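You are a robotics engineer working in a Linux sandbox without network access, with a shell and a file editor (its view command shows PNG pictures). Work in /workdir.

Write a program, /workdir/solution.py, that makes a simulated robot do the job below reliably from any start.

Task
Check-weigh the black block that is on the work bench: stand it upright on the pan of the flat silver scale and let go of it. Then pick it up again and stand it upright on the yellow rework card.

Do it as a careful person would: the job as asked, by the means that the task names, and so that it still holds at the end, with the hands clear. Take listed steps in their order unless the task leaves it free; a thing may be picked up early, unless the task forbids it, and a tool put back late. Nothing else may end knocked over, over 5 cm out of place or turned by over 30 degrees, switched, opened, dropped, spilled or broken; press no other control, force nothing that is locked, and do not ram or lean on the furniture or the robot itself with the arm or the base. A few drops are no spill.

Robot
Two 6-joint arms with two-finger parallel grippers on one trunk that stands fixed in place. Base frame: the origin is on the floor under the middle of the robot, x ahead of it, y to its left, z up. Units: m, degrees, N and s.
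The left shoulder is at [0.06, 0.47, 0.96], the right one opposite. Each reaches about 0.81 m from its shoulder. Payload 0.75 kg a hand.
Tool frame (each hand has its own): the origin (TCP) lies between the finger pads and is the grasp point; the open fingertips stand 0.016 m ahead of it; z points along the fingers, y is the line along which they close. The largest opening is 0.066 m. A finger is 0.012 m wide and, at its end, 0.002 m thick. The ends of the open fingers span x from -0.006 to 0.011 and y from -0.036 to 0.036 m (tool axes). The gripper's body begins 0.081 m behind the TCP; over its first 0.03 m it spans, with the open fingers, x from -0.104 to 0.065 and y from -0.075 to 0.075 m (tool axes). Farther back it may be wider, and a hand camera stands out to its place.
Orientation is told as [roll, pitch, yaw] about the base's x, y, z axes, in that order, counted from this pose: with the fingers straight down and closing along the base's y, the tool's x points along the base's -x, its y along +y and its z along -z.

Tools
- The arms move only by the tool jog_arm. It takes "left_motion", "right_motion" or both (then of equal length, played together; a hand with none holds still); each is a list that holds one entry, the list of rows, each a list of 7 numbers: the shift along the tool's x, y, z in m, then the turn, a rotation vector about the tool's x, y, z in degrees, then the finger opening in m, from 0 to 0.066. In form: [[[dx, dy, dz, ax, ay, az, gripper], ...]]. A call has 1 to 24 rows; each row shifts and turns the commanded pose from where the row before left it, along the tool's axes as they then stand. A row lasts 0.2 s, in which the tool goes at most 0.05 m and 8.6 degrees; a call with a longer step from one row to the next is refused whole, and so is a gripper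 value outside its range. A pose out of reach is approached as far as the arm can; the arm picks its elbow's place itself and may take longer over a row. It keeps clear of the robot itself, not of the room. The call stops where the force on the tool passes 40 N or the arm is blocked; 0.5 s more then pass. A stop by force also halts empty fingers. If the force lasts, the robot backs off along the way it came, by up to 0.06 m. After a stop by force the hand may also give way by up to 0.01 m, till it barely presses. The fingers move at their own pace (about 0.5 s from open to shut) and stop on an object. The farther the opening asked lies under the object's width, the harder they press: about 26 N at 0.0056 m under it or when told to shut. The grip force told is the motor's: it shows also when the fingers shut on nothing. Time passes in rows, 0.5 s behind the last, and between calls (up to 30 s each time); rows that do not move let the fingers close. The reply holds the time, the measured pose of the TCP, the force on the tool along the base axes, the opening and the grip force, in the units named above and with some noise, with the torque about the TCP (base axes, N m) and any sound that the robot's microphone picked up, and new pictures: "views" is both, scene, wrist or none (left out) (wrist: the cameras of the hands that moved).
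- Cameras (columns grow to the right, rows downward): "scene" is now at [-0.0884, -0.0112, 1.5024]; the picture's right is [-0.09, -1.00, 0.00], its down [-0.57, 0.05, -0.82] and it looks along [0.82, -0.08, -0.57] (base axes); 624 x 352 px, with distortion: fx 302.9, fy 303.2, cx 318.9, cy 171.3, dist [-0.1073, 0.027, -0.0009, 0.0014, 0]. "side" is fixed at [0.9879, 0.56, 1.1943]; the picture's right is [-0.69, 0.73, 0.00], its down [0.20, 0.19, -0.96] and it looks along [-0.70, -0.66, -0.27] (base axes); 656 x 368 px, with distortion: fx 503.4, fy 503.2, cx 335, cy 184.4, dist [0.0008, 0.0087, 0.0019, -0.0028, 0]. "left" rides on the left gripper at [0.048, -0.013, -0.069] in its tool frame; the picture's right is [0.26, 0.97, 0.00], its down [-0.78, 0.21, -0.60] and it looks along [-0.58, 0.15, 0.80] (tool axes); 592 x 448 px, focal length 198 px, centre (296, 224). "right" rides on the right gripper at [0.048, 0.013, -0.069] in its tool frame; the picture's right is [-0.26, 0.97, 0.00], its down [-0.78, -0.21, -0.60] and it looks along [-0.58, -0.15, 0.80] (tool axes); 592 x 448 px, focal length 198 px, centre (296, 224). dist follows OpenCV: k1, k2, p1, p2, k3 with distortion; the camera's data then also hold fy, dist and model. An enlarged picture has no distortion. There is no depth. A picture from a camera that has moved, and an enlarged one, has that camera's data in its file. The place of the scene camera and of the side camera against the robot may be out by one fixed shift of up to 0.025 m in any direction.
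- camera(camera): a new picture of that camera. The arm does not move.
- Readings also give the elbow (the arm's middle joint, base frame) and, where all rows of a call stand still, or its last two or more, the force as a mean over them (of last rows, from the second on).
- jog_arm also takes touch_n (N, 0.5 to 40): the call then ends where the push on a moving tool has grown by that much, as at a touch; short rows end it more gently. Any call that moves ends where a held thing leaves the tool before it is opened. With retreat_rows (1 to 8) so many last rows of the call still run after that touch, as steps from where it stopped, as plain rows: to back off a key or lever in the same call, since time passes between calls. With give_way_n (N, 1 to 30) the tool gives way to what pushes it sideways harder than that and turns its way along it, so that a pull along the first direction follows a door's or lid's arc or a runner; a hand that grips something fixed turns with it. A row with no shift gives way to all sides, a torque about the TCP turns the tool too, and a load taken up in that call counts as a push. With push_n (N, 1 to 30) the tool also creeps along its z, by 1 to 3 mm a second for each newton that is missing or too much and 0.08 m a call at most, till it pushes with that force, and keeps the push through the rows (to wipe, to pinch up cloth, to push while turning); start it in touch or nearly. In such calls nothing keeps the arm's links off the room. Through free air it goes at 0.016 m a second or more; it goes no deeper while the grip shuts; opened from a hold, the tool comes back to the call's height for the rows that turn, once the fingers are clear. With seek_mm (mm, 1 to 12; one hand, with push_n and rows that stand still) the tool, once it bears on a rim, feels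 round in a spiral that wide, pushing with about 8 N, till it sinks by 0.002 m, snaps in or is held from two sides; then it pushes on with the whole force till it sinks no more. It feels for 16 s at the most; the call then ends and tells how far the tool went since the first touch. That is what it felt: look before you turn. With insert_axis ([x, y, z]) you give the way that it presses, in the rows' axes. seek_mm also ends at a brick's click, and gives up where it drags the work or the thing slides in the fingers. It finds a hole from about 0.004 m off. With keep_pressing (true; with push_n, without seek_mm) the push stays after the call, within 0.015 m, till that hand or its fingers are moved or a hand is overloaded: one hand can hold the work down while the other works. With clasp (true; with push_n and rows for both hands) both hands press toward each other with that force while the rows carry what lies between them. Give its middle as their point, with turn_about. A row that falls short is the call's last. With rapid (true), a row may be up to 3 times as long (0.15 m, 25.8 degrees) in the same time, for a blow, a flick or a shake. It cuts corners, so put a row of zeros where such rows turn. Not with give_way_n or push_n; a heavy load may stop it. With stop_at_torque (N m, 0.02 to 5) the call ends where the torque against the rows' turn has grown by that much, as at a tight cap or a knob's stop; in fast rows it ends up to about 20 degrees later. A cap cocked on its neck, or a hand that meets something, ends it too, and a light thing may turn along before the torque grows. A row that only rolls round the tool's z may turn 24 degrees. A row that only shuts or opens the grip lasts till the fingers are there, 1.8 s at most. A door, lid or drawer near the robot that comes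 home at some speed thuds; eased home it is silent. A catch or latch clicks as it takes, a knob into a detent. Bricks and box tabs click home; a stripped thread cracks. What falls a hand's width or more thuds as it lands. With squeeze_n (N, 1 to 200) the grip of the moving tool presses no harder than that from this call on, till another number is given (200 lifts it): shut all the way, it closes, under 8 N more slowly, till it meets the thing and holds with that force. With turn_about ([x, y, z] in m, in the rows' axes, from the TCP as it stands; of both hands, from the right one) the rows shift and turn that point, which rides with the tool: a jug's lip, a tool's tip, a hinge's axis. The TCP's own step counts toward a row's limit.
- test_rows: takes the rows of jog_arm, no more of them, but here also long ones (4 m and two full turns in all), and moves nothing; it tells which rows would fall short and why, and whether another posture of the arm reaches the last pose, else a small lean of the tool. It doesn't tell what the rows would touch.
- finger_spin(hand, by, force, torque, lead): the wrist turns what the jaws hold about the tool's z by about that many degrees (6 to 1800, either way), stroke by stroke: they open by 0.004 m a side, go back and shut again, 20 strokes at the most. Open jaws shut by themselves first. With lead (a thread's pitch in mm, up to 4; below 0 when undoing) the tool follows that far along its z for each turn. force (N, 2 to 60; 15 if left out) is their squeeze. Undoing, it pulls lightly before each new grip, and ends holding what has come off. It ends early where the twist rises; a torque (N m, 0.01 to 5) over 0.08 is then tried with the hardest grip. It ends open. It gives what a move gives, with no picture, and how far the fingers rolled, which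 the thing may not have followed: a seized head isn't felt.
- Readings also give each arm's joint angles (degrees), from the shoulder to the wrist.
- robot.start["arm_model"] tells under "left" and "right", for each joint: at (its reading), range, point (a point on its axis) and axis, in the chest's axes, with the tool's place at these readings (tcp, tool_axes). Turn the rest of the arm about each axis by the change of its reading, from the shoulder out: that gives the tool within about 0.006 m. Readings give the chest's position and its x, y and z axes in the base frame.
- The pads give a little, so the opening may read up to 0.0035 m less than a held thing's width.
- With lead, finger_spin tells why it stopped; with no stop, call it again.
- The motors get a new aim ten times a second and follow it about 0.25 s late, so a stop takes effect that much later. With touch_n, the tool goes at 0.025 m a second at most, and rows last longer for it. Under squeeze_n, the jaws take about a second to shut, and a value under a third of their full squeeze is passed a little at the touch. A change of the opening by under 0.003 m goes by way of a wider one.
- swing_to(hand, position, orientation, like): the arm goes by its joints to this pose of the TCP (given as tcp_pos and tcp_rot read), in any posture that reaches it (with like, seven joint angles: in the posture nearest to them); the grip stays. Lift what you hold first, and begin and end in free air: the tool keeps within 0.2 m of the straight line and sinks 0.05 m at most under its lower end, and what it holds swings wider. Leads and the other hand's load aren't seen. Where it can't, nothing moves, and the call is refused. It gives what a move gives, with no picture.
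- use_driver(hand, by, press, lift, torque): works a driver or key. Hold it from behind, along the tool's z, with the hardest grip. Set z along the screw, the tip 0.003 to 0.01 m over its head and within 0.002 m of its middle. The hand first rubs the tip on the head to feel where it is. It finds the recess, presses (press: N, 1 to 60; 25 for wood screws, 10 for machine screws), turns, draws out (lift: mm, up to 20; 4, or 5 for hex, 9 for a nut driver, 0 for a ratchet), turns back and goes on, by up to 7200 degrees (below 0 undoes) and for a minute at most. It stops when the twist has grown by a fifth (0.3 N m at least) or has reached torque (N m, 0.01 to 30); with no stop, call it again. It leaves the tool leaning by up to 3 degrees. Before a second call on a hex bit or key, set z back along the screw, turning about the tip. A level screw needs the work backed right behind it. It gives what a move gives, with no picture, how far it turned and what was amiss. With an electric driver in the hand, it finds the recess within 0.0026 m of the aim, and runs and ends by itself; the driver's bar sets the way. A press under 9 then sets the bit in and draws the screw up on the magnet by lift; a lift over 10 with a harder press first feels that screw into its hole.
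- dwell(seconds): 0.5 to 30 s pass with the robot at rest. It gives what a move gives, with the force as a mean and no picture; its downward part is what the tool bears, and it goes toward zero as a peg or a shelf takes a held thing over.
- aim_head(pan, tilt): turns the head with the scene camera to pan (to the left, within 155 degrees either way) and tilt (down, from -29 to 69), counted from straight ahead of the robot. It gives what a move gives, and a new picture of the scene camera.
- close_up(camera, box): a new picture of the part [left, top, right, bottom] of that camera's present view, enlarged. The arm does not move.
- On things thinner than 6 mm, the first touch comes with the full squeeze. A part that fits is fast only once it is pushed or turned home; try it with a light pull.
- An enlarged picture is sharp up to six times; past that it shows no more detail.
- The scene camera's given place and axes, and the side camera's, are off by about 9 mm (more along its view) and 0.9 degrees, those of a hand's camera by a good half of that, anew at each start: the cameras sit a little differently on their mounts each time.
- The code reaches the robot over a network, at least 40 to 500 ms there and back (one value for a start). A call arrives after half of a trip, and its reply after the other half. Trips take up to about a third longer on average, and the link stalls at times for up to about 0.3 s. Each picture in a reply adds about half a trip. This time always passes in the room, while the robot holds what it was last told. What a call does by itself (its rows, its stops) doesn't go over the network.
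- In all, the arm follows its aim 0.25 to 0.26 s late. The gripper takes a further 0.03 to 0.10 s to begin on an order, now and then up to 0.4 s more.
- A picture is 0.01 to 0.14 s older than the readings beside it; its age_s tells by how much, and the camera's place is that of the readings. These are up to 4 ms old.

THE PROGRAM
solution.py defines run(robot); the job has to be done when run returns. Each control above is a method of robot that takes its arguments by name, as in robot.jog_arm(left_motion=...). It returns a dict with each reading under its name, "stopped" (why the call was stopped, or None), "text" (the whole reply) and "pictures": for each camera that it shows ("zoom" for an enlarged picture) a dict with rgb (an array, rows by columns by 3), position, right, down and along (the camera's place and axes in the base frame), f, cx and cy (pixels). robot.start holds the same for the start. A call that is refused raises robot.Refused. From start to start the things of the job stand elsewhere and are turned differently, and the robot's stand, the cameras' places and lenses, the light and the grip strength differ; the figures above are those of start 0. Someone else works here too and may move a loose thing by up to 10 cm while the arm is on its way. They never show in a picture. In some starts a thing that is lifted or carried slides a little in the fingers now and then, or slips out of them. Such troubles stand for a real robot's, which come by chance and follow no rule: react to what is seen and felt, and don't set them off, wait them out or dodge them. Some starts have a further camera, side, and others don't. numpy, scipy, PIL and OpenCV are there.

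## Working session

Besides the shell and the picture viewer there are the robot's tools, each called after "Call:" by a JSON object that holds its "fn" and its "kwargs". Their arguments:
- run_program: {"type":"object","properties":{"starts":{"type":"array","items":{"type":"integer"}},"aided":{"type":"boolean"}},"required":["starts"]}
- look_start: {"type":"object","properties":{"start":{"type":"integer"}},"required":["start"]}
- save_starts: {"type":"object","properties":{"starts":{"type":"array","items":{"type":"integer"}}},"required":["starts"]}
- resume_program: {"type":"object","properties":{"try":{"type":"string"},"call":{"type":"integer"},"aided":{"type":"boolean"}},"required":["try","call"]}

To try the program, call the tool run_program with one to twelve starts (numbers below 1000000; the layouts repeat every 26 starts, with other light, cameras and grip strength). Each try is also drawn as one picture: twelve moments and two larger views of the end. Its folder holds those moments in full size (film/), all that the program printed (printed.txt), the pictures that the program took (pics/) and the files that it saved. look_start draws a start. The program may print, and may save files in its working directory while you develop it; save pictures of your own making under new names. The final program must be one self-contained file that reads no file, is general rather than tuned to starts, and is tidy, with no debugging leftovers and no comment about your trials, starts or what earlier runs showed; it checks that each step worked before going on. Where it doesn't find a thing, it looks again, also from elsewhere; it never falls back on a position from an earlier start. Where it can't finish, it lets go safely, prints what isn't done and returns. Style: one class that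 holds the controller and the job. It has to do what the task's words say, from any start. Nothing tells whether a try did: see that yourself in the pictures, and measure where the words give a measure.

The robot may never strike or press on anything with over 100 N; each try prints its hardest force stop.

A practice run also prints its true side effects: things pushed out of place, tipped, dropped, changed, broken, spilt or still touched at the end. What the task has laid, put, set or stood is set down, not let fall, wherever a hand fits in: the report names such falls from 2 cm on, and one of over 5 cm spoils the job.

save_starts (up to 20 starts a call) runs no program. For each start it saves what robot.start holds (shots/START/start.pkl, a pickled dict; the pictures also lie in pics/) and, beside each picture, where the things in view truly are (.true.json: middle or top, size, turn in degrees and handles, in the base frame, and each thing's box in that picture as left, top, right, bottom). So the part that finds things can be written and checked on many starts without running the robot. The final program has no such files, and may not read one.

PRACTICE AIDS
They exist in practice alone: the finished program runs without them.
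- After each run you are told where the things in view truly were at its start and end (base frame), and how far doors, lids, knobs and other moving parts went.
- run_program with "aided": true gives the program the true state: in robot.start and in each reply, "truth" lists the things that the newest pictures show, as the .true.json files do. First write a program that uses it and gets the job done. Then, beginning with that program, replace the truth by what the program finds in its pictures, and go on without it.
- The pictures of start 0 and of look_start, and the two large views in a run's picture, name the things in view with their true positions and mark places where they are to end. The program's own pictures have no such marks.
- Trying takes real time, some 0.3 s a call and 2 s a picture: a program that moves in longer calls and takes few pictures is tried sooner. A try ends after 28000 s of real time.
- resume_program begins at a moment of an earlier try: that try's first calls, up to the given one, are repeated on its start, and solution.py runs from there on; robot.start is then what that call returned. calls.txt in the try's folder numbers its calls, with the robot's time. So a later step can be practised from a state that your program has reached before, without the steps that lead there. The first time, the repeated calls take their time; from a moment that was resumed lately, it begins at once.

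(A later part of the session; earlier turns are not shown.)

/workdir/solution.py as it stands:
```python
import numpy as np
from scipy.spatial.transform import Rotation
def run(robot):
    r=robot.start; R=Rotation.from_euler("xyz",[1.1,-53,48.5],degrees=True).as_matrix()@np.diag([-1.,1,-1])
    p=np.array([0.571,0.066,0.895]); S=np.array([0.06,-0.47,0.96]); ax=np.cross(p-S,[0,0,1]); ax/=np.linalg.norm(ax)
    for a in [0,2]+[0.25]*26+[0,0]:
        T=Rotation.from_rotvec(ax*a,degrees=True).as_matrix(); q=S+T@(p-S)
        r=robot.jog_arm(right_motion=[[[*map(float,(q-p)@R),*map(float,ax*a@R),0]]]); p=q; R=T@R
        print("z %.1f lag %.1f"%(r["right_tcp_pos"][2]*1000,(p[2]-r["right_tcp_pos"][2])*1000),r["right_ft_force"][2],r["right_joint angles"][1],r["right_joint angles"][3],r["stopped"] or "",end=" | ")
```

```bash
cd /workdir && python3 dev/build.py && wc -l solution.py && cat dev/build.py && cat dev/p0_head.py dev/p1_geom.py dev/p4_move.py
```

```text
976 lines
976 solution.py
import sys,glob,re
s=''.join(open(f).read() for f in sorted(glob.glob('/workdir/dev/p[0-9]_*.py')))
if 'final' in sys.argv:
    s=''.join(l for l in s.splitlines(True) if not l.rstrip().endswith('# DEV'))
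    s=re.sub(r'\n{4,}','\n\n\n',s)
if 'fake' in sys.argv: s+=open('/workdir/dev/fake.txt').read()
compile(s,'solution.py','exec')
open('/workdir/solution.py','w').write(s)
print(len(s.splitlines()),'lines')
"""Check-weigh the black block on the scale, then stand it on the rework card.

Lengths are in m, angles in degrees, all in the robot's base frame. A pose is a
pair (position, rotation matrix). A thing's origin is the middle of its foot,
or of its top face if it is flat; its x runs along its longer side. A hand's
heading is the direction in which its fingers lean away from straight down.
"""
import cv2
import numpy as np
from scipy.spatial.transform import Rotation

# The bench and the things on it.
BENCH_Z = 0.85
WORK_AREA = ((0.18, 0.76), (-0.34, 0.52))
BLOCK = np.array([0.072, 0.036, 0.096])
BLOCK_ROUNDING = 0.005
CARD = np.array([0.127, 0.076])
SCALE = np.array([0.22, 0.17])
SCALE_HEIGHT = 0.018
PAN_OFFSET = 0.018
DISPLAY = ((-0.086, 0.0), (0.024, 0.060))
TARE_BUTTON = ((-0.086, -0.055), (0.018, 0.018))

# The robot.
UP = np.array([0.0, 0.0, 1.0])
FINGERS_DOWN = np.diag([-1.0, 1.0, -1.0])
SHOULDERS = {"left": np.array([0.06, 0.47, 0.96]), "right": np.array([0.06, -0.47, 0.96])}
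UPPER_ARM, ELBOW_OFFSET, FOREARM, HAND_LENGTH = 0.3059, 11.2, 0.3, 0.2
OPEN = 0.066
FINGERTIP = np.array([[0.0135, 0.0462, -0.009], [0.0091, 0.033, 0.016],
                      [-0.0012, 0.033, 0.016], [-0.0057, 0.033, -0.009]])

# How the job is done.
PARKED = {"left": np.array([0.36, 0.45, 1.11]), "right": np.array([0.36, -0.45, 1.11])}
TRAVEL_Z = 1.06
GRIP_HEIGHT = 0.045
STAND_OFFS = (0.14, 0.09, 0.045, 0.0)
CARRY_GAP = 0.02
LEG, LEG_TURN = 0.04, 18
BUTTON_BERTH = 0.07
PAN_ROOM, CARD_ROOM = (0.06, 0.07), (0.036, 0.026)
PAN_FOOTING = (0.1, 0.1)
LEANS = np.arange(10, 60, 5)
HEADINGS = np.arange(-180, 180, 5)
EASY_REACH, FULL_REACH = 0.5, 0.6
EXTRA_CARRY = 1.2
MOST_CARRIES = 30


class CheckWeigher:
    """Finds the things with the head camera and grips by the hand cameras.

    The head camera and each arm disagree by some centimetres, so the fingers are
    guided by what their own camera sees, and the held block by where the head
    camera sees it against its goal.
    """

    def __init__(self, robot):
        self.robot = robot
        self.readings = dict(robot.start)
        self.head = robot.start["pictures"]["scene"]
        self.aims = {hand: self.tool(hand) for hand in SHOULDERS}
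        self.openings = {hand: OPEN for hand in SHOULDERS}
        self.mounts = {}    # hand -> its camera's position and axes in the tool frame
        self.shifts = {}    # hand -> a place as that arm reads it, less the same as the head sees it
        self.seen = {}      # thing -> its latest pose, as the head sees it
        self.held = None    # the held block's pose in the tool frame
        self.way = []       # the poses that the held block is being carried through
        self.failed_grips = []  # the hands and leans that have failed since the last grip
        self.let_go = False  # the block was last set down on purpose, not lost
        self.weighed = False

    # ------------------------------------------------------------ geometry

    @staticmethod
    def turn(yaw):
        return Rotation.from_euler("z", yaw, degrees=True).as_matrix()

    @staticmethod
    def yaw_of(axis):
        return float(np.degrees(np.arctan2(axis[1], axis[0])))

    @staticmethod
    def wrap(angle, period=360.0):
        return (angle + period / 2) % period - period / 2

    @staticmethod
    def grid(*axes):
        return np.stack(np.meshgrid(*axes, indexing="ij"), -1).reshape(-1, len(axes))

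    @staticmethod
    def lies_within(position, pose, size):
        return (np.abs((position - pose[0]) @ pose[1])[..., :2] <= np.asarray(size) / 2).all(axis=-1)

    @staticmethod
    def rounded_rectangle(size, radius, z=0.0):
        points = []
        for corner, signs in enumerate([(1, 1), (-1, 1), (-1, -1), (1, -1)]):
            centre = (np.asarray(size) / 2 - radius) * signs
            for angle in np.radians(90 * corner + np.linspace(0, 90, 4)):
                points.append([*(centre + radius * np.array([np.cos(angle), np.sin(angle)])), z])
        return np.array(points)

    @classmethod
    def block_shape(cls):
        """The block's hull: upright edges and top edges are rounded."""
        rings = [(0.0, 0.0005)] + [(BLOCK_ROUNDING * (1 - np.cos(angle)), BLOCK[2] - BLOCK_ROUNDING * (1 - np.sin(angle)))
                                   for angle in np.radians([0, 40, 80])]
        return np.vstack([cls.rounded_rectangle(BLOCK[:2] - 2 * inset, BLOCK_ROUNDING - inset, z) for inset, z in rings])

    # ------------------------------------------------------------ moving

    def call(self, name, **arguments):
        try:
            reply = getattr(self.robot, name)(**arguments)
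        except self.robot.Refused as refusal:
            raise RuntimeError(f"{name} was refused ({refusal})") from None
        self.readings.update(reply)
        self.record(name, arguments, reply)  # DEV
        return reply

    def attempt(self, step, *arguments, tries=1):
        """Whether a step went through within so many tries; what went wrong is told."""
        for _ in range(tries):
            try:
                step(*arguments)
                return True
            except RuntimeError as trouble:
                print(trouble)
                self.note("trouble", text=str(trouble))  # DEV
        return False

    def tool(self, hand):
        turn = Rotation.from_euler("xyz", self.readings[f"{hand}_tcp_rot"], degrees=True).as_matrix()
        return np.array(self.readings[f"{hand}_tcp_pos"], float), turn @ FINGERS_DOWN

    def width(self, hand):
        return self.readings[f"{hand}_grip_width"]

    def holds_block(self, hand):
        return self.openings[hand] == 0 and self.width(hand) > BLOCK[1] - 0.008

    @staticmethod
    def hand_rotation(heading, lean):
        heading, lean = np.broadcast_arrays(heading, lean)
        turns = Rotation.from_euler("ZY", np.column_stack([heading.ravel(), -lean.ravel()]), degrees=True)
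        return turns.as_matrix().reshape(heading.shape + (3, 3)) @ FINGERS_DOWN

    def move(self, hand, *poses, pace=0.04):
        """Lead the commanded pose straight through these poses, easing in and out of each leg."""
        rows = []
        for position, rotation in poses:
            start, turned = self.aims[hand]
            turn = Rotation.from_matrix(turned.T @ rotation).as_rotvec(degrees=True)
            count = int(np.ceil(max(np.linalg.norm(position - start) / pace, np.linalg.norm(turn) / 8, 0.01) * 1.3))
            shares = np.minimum(np.minimum(np.arange(count), np.arange(count)[::-1]) + 1.0, max(count / 8, 1))
            for share in shares / shares.sum():
                rows.append([float(v) for v in (*(share * (position - start) @ turned), *(share * turn), self.openings[hand])])
                turned = turned @ Rotation.from_rotvec(share * turn, degrees=True).as_matrix()
            self.aims[hand] = (np.array(position), rotation)
        try:
            for first in range(0, len(rows), 24):
                stopped = self.call("jog_arm", **{f"{hand}_motion": [rows[first:first + 24]]})["stopped"]
                if stopped:
                    raise RuntimeError(f"the {hand} arm was stopped ({stopped})")
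        except RuntimeError:
            self.aims[hand] = self.tool(hand)
            raise

    def set_fingers(self, hand, opening):
        self.openings[hand] = opening
        self.move(hand, self.aims[hand], self.aims[hand])
        if self.width(hand) < opening - 0.008:
            raise RuntimeError(f"the {hand} hand hasn't opened")

    def nudge(self, hand, pose, pace=0.012):
        """Move by what is missing to this pose, which carries the soft arm's sag along."""
        (position, rotation), (aim, aimed) = self.tool(hand), self.aims[hand]
        aim = pose[0] + np.clip(aim - position, -0.04, 0.04)
        if self.stretch(hand, aim, pose[1]) > max(FULL_REACH, self.stretch(hand, *self.aims[hand])):
            raise RuntimeError(f"the {hand} arm can't reach that far")
        lag = np.clip(Rotation.from_matrix(aimed @ rotation.T).as_rotvec(degrees=True), -4, 4)
        self.move(hand, (aim, Rotation.from_rotvec(lag, degrees=True).as_matrix() @ pose[1]), pace=pace)

    def heading_of(self, rotation):
        return self.yaw_of(rotation[:, 1]) - 90

    def turn_between(self, hand, position, first, second):
        """The turn from one heading to another, going round by the side that faces away from the shoulder."""
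        outward = self.yaw_of(position - SHOULDERS[hand])
        return self.wrap(second - outward) - self.wrap(first - outward)

    def travel(self, hand, pose):
        """Take the empty hand to a pose, above everything that stands on the bench."""
        (start, turned), (end, rotation) = self.aims[hand], pose
        high_start, high_end = (np.array([*p[:2], max(p[2], TRAVEL_Z)]) for p in (start, end))
        middle = (high_start + high_end) / 2
        half = self.turn(self.turn_between(hand, middle, self.heading_of(turned), self.heading_of(rotation)) / 2)
        halfway = Rotation.from_matrix([half @ turned, half.T @ rotation]).mean().as_matrix()
        self.move(hand, (high_start, turned), (middle, halfway), (high_end, rotation), pose)

    def withdraw(self, hand):
        """Draw the fingers up and back off the block, keeping it midway between them."""
        position, rotation = self.tool(hand)
        away = (UP - rotation[:, 2]) / np.linalg.norm(UP - rotation[:, 2])
        for distance in (0.02, 0.045, 0.075, 0.11):
            self.nudge(hand, (position + distance * away, rotation))

    def park(self, hand):
        """Take the open hand out of the head's view; the swing makes its commanded pose exactly known."""
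        self.openings[hand] = OPEN
        self.travel(hand, (PARKED[hand], FINGERS_DOWN))
        try:
            self.call("swing_to", hand=hand, position=PARKED[hand].tolist(), orientation=[0, 0, 0],
                      like=[4, -10, 0, 92, 0, 98, 4])
        except RuntimeError:
            self.aims[hand] = self.tool(hand)
```

```bash
cd /workdir && cat dev/p5_plan.py dev/p6_job.py dev/p7_dev.py dev/p8_run.py
```

```text
    # ------------------------------------------------------------ planning

    @staticmethod
    def stretch(hand, position, rotation):
        """The distance from the shoulder to the wrist."""
        return np.linalg.norm(position - HAND_LENGTH * rotation[..., 2] - SHOULDERS[hand], axis=-1)

    @classmethod
    def strain(cls, hand, position, rotation):
        """How awkward a pose is for the arm; infinite near its limits or with its wrist straight."""
        wrist = position - HAND_LENGTH * rotation[..., 2] - SHOULDERS[hand]
        stretch, level = np.linalg.norm(wrist, axis=-1), np.hypot(wrist[..., 0], wrist[..., 1])
        at_shoulder, at_wrist = (np.arccos(np.clip((a ** 2 + stretch ** 2 - b ** 2) / (2 * a * stretch), -1, 1))
                                 for a, b in ((UPPER_ARM, FOREARM), (FOREARM, UPPER_ARM)))
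        rise = np.arctan2(wrist[..., 2], level)
        shoulder = 90 - np.degrees(rise + at_shoulder) - ELBOW_OFFSET
        outward, slope = wrist * [1, 1, 0] / level[..., None], (rise - at_wrist)[..., None]
        forearm, under = outward * np.cos(slope) + UP * np.sin(slope), outward * np.sin(slope) - UP * np.cos(slope)
        x, y, z = (rotation[..., axis] for axis in range(3))
        bend = np.degrees(np.arccos(np.clip(np.vecdot(forearm, z), -1, 1)))
        twist = np.degrees(np.arctan2(np.vecdot(np.cross(UP, outward), z), np.vecdot(under, z)))
        roll = np.degrees(np.arctan2(np.vecdot(forearm, y), -np.vecdot(forearm, x)))
        possible = ((stretch < FULL_REACH - 0.01) & (level > 0.15) & (shoulder < 68) & (bend > 10) & (bend < 118)
                    & (np.abs(twist) < 110) & (np.abs(roll) < 160))
        strain = (np.maximum(stretch - EASY_REACH, 0) / 0.04) ** 3 + (np.maximum(30 - bend, 0) / 20) ** 2 + (twist / 90) ** 2
        return np.where(possible, strain, np.inf)

    def grip_costs(self, hand, feet, headings):
        """The cost of holding the block at these places, by place, heading and lean."""
        grips = (np.atleast_2d(feet) + self.shift_of(hand) + GRIP_HEIGHT * UP)[:, None, None]
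        headings = np.asarray(headings)[:, None]
        rotation = self.hand_rotation(headings, LEANS)
        away = grips - STAND_OFFS[0] * rotation[..., 2]
        above = away + np.maximum(TRAVEL_Z - away[..., 2:], 0) * UP
        strain = sum(weight * self.strain(hand, position, rotation) for position, weight in
                     ((grips, 0.4), (grips + 0.05 * UP, 0.4), (away, 0.1), (above, 0.1)))
        backward = (np.maximum(np.abs(self.wrap(headings)) - 85, 0) / 25) ** 2
        return strain + backward + ((LEANS - 30) / 35) ** 2

    def plan(self, name):
        """The next carry toward a goal: straight there, or to a bare spot where a better grip is to be had.

        Returns the hand, its lean, its headings at both ends, and the bare spot or None.
        """
        (foot, rotation), ((goal, goal_rotation), _) = self.seen["block"], self.goal(name)
        grips = self.yaw_of(rotation[:, 0]) + np.array([0, 180])
        askew = np.abs(self.wrap(HEADINGS - self.yaw_of(goal_rotation[:, 0]), 180))[:, None]
        askew = 1.5 * np.minimum(askew / 45, 1) ** 2 * (name == "card")
        picks = {hand: self.grip_costs(hand, foot, grips)[0] for hand in SHOULDERS}
        for hand, lean in self.failed_grips:
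            picks[hand] += np.abs(LEANS - lean) <= 5
        places = {hand: self.grip_costs(hand, goal, HEADINGS)[0] + askew for hand in SHOULDERS}
        options = []
        for hand in SHOULDERS:
            costs = picks[hand][:, None] + places[hand]
            grip, heading, lean = np.unravel_index(np.argmin(costs), costs.shape)
            options.append((costs.min(), (hand, LEANS[lean], grips[grip], HEADINGS[heading], None)))
        if min(cost for cost, _ in options) > EXTRA_CARRY:
            spots, room = self.bare_spots()
            rests = {hand: self.grip_costs(hand, spots, HEADINGS) for hand in SHOULDERS}
            onward = np.min([(rests[hand] + places[hand].min(axis=0)).min(axis=2) for hand in SHOULDERS], axis=0)
            onward = np.minimum(onward, np.roll(onward, len(HEADINGS) // 2, axis=1))
            onward += (EXTRA_CARRY + (np.maximum(0.1 - room, 0) / 0.04) ** 2 + 2 * np.linalg.norm(spots - foot, axis=1))[:, None]
            for hand in SHOULDERS if len(spots) else ():
                costs = picks[hand][:, None, None] + rests[hand] + onward[..., None]
                grip, spot, heading, lean = np.unravel_index(np.argmin(costs), costs.shape)
                options.append((costs.min(), (hand, LEANS[lean], grips[grip], HEADINGS[heading], spots[spot])))
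        cost, carry = min(options, key=lambda option: option[0])
        self.note("plan", name=name, cost=cost, carry=carry)  # DEV
        if not np.isfinite(cost):
            raise RuntimeError(f"no arm can bring the block to the {name}")
        return carry

    def route(self, hand, goal, heading):
        """Poses for the held block, a short leg apart, just clear of what is under it and round the tare button."""
        (start, rotation), scale = self.held_block(hand), self.seen["scale"]
        turn = self.turn_between(hand, (start + goal) / 2, self.heading_of(self.tool(hand)[1]), heading)
        corners = np.array([start, goal]) * [1, 1, 0]
        button = (scale[0] + scale[1][:, :2] @ TARE_BUTTON[0]) * [1, 1, 0]
        length = np.linalg.norm(corners[1] - corners[0]) + 1e-9
        ahead = (corners[1] - corners[0]) / length
        aside = np.cross(UP, ahead)
        if 0 < (button - corners[0]) @ ahead < length and abs((button - corners[0]) @ aside) < BUTTON_BERTH:
            def cost(corner):
                pose = self.holding_pose(corner + goal * UP, self.turn(turn / 2) @ rotation, hand)
                return np.linalg.norm(corners - corner, axis=1).sum() + 10 * max(self.stretch(hand, *pose) - 0.55, 0)

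            corners = np.insert(corners, 1, min((button + side * BUTTON_BERTH * aside for side in (1, -1)), key=cost), axis=0)
        marks = np.cumsum([0, *np.linalg.norm(np.diff(corners, axis=0), axis=1)])
        shares = np.linspace(0, 1, 2 + int(max(marks[-1] / LEG, abs(turn) / LEG_TURN)))
        feet = np.column_stack([np.interp(shares * marks[-1], marks, values) for values in corners.T])
        near_scale = self.lies_within(feet, scale, SCALE + 2 * (LEG + 0.05))
        feet[:, 2] = BENCH_Z + SCALE_HEIGHT * near_scale + CARRY_GAP
        return [(foot, self.turn(share * turn) @ rotation) for foot, share in zip(feet, shares)]

    def footing(self, foot):
        """The height at which the block could stand safely at this place, or None."""
        if self.lies_within(foot, self.goal("pan")[0], PAN_FOOTING):
            return BENCH_Z + SCALE_HEIGHT
        too_early = not self.weighed and self.lies_within(foot, self.seen["card"], CARD + 0.08)
        return None if too_early or self.lies_within(foot, self.seen["scale"], SCALE + 0.11) else BENCH_Z

    # ------------------------------------------------------------ the job

    def pick(self, hand, lean, heading):
        """Close in along the fingers, looking at each step, and grip the block across its thickness."""
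        if hand not in self.mounts:
            self.calibrate(hand)
        foot = self.seen["block"][0]
        block = (foot + self.shift_of(hand), self.turn(heading))
        in_block = self.hand_rotation(0, lean)

        def grip(stand_off):
            rotation = block[1] @ in_block
            return block[0] + GRIP_HEIGHT * block[1][:, 2] - stand_off * rotation[:, 2], rotation

        self.travel(hand, grip(STAND_OFFS[0]))
        block = self.block_by_hand(hand, block, 0.064, 4.0)
        for stand_off in STAND_OFFS[1:]:
            for _ in range(5):
                self.nudge(hand, grip(stand_off))
                block = self.block_by_hand(hand, block, 0.012, 3.0 if stand_off > 0.05 else 0.7)
                miss = np.abs((grip(stand_off)[0] - self.tool(hand)[0]) @ block[1])
                if miss[1] < (0.004 if stand_off else 0.003) and miss.max() < (0.012 if stand_off else 0.006):
                    break
            if miss[1] > 0.008 or miss.max() > 0.02:
                raise RuntimeError(f"the {hand} hand can't be lined up with the block")
        if not self.failed_grips:
            self.check_block_unmoved(hand, block)
        self.shifts[hand] = block[0] - foot
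        self.let_go = False
        self.attempt(self.set_fingers, hand, 0.0, tries=2)
        if not self.holds_block(hand):
            raise RuntimeError(f"the {hand} hand has missed the block")
        position, rotation = self.tool(hand)
        self.held = ((block[0] - position) @ rotation * [1, 0, 1], in_block.T)
        self.note("gripped", hand=hand, held=self.held)  # DEV

    def holding_pose(self, foot, rotation, hand):
        """The tool's pose that puts the held block's foot at a place that the head sees."""
        rotation = rotation @ self.held[1].T
        return foot + self.shifts[hand] - rotation @ self.held[0], rotation

    def has_slid(self):
        """Whether the block sits so far from where it was gripped that it needs a new grip."""
        along, _, height = -self.held[0] @ self.held[1]
        return height > BLOCK[2] - 0.03 or abs(along) > 0.02

    def bring(self, hand, pose, tolerance=0.02):
        """Move the held block to a pose, looking after each try whether it has slid."""
        for _ in range(5):
            self.nudge(hand, self.holding_pose(*pose, hand))
            self.check_grip(hand)
            foot = self.held_block(hand)[0]
            miss = foot - pose[0]
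            if (self.has_slid() and self.footing(foot)) or (np.hypot(*miss[:2]) < tolerance and -0.007 < miss[2] < 0.012):
                return

    def carry(self, hand, name, heading, spot):
        """Take the gripped block to its goal, or to a bare spot, and stand it there."""
        def advance(pose, tolerance):
            self.bring(hand, pose, tolerance)
            if self.has_slid():
                raise RuntimeError(f"the block has slid in the {hand} hand")

        foot = self.goal(name)[0][0] if spot is None else spot
        self.check_in_place("scale")
        self.way = self.route(hand, foot, heading)
        for pose in self.way:
            advance(pose, 0.02)
        rotation = self.way[-1][1]
        for _ in range(3 if spot is None else 0):
            advance((foot + 0.015 * UP, rotation), 0.005)
            self.sight_held_block(hand, self.check_in_place("card" if name == "card" else "scale"))
            if np.hypot(*(self.held_block(hand)[0] - foot)[:2]) < 0.007:
                break
        self.set_down(hand, (foot, rotation))

    def set_down(self, hand, block):
        """Go down in short steps till the block stands, so that the arm stalls or feels it, and let go."""
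        position = self.holding_pose(*block, hand)[0]

        def shift(by):
            self.move(hand, (self.aims[hand][0] + by, self.aims[hand][1]), pace=0.005)

        stalled, least = 0, np.inf
        for _ in range(30):
            before = self.tool(hand)[0]
            correction = np.clip(position - before, -0.004, 0.004) * [0.6, 0.6, 0] * (before[2] > position[2] + 0.004)
            self.attempt(shift, correction - 0.005 * UP)
            height, push = self.tool(hand)[0][2], self.readings[f"{hand}_ft_force"][2]
            stalled = stalled + 1 if before[2] - height < 0.0015 and height > self.aims[hand][0][2] + 0.004 else 0
            least = min(least, max(push, 4.0))
            self.note("lower", dz=height - position[2], lag=height - self.aims[hand][0][2], stalled=stalled, f=self.readings[f"{hand}_ft_force"])  # DEV
            if (stalled >= (2 if height < position[2] + 0.008 else 4) or push > min(least + 12, 26)
                    or height < position[2] - 0.025):
                break
        self.attempt(shift, 0.006 * UP)
        self.let_go = self.holds_block(hand)
        self.attempt(self.set_fingers, hand, OPEN, tries=3)
        self.seen["block"] = block
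        self.note("released")  # DEV

    def put_by(self, hand):
        """Stand the held block down on the nearest safe footing along its way, ahead or behind."""
        if self.way:
            here = int(np.argmin([np.linalg.norm(foot - self.held_block(hand)[0]) for foot, _ in self.way]))
            for pose in min(self.way[here::-1], self.way[here:], key=self.legs_to_footing):
                if self.holds_block(hand) and not self.footing(self.held_block(hand)[0]):
                    self.attempt(self.bring, hand, pose, 0.012)
        if self.holds_block(hand):
            foot, rotation = self.held_block(hand)
            self.set_down(hand, (np.array([*foot[:2], self.footing(foot) or foot[2]]), rotation))

    def legs_to_footing(self, way):
        return next((leg for leg, (foot, _) in enumerate(way) if leg and self.footing(foot)), np.inf)

    def clear(self, hand):
        """Whatever has happened: leave the block standing if it is still held, and take the hand away."""
        self.put_by(hand)
        self.held, self.way = None, []
        self.attempt(self.withdraw, hand, tries=2)
        self.attempt(self.park, hand, tries=3)

    def stands_on(self, name):
        block, (pose, room) = self.seen["block"], self.goal(name)
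        return self.is_standing(block) and bool(self.lies_within(block[0], pose, room))

    def work(self):
        """Look, carry the block one stage on, and look again, till it has stood on the pan and stands on the card."""
        for hand in SHOULDERS:
            self.attempt(self.park, hand, tries=3)
        self.face()
        for _ in range(MOST_CARRIES):
            for thing in ("scale", "block", "card"):
                self.locate(thing)
            if self.let_go and self.weighed and self.stands_on("card"):
                return
            self.weighed |= self.let_go and self.stands_on("pan")
            name = "card" if self.weighed else "pan"
            if not self.is_standing(self.seen["block"]):
                raise RuntimeError("the block has fallen over")
            hand, lean, grip_heading, heading, spot = self.plan(name)
            if self.attempt(self.pick, hand, lean, grip_heading):
                self.failed_grips = []
                self.attempt(self.carry, hand, name, heading, spot)
            else:
                self.failed_grips.append((hand, lean))
            self.clear(hand)
        raise RuntimeError("too many tries have failed")

    def run(self):
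        try:
            self.work()
        except RuntimeError as trouble:
            missing = "put on the rework card" if self.weighed else "weighed, nor put on the rework card"
            print(f"Not done: the block hasn't been {missing}, because {trouble}.")
        else:
            print("Done: the block was stood on the scale and now stands on the rework card.")
    # DEV
    log = []  # DEV
    dbg = None  # DEV
    # DEV
    def record(self, name, arguments, reply):  # DEV
        self.log.append((name, arguments, reply))  # DEV
    # DEV
    def note(self, kind, **data):  # DEV
        if "view" in data: data["view"] = {k: v for k, v in data["view"].items() if k in ("position", "axes", "f", "cx", "cy")}  # DEV
        self.log.append(("note:" + kind, data, {"aims": dict(self.aims), "time": self.readings["time"]}))  # DEV

def run(robot):
    CheckWeigher.log = [("start", {}, robot.start)]  # DEV
    import pickle  # DEV
    try: return CheckWeigher(robot).run()  # DEV
    finally: pickle.dump(CheckWeigher.log, open("log.pkl", "wb"))  # DEV
    CheckWeigher(robot).run()
```

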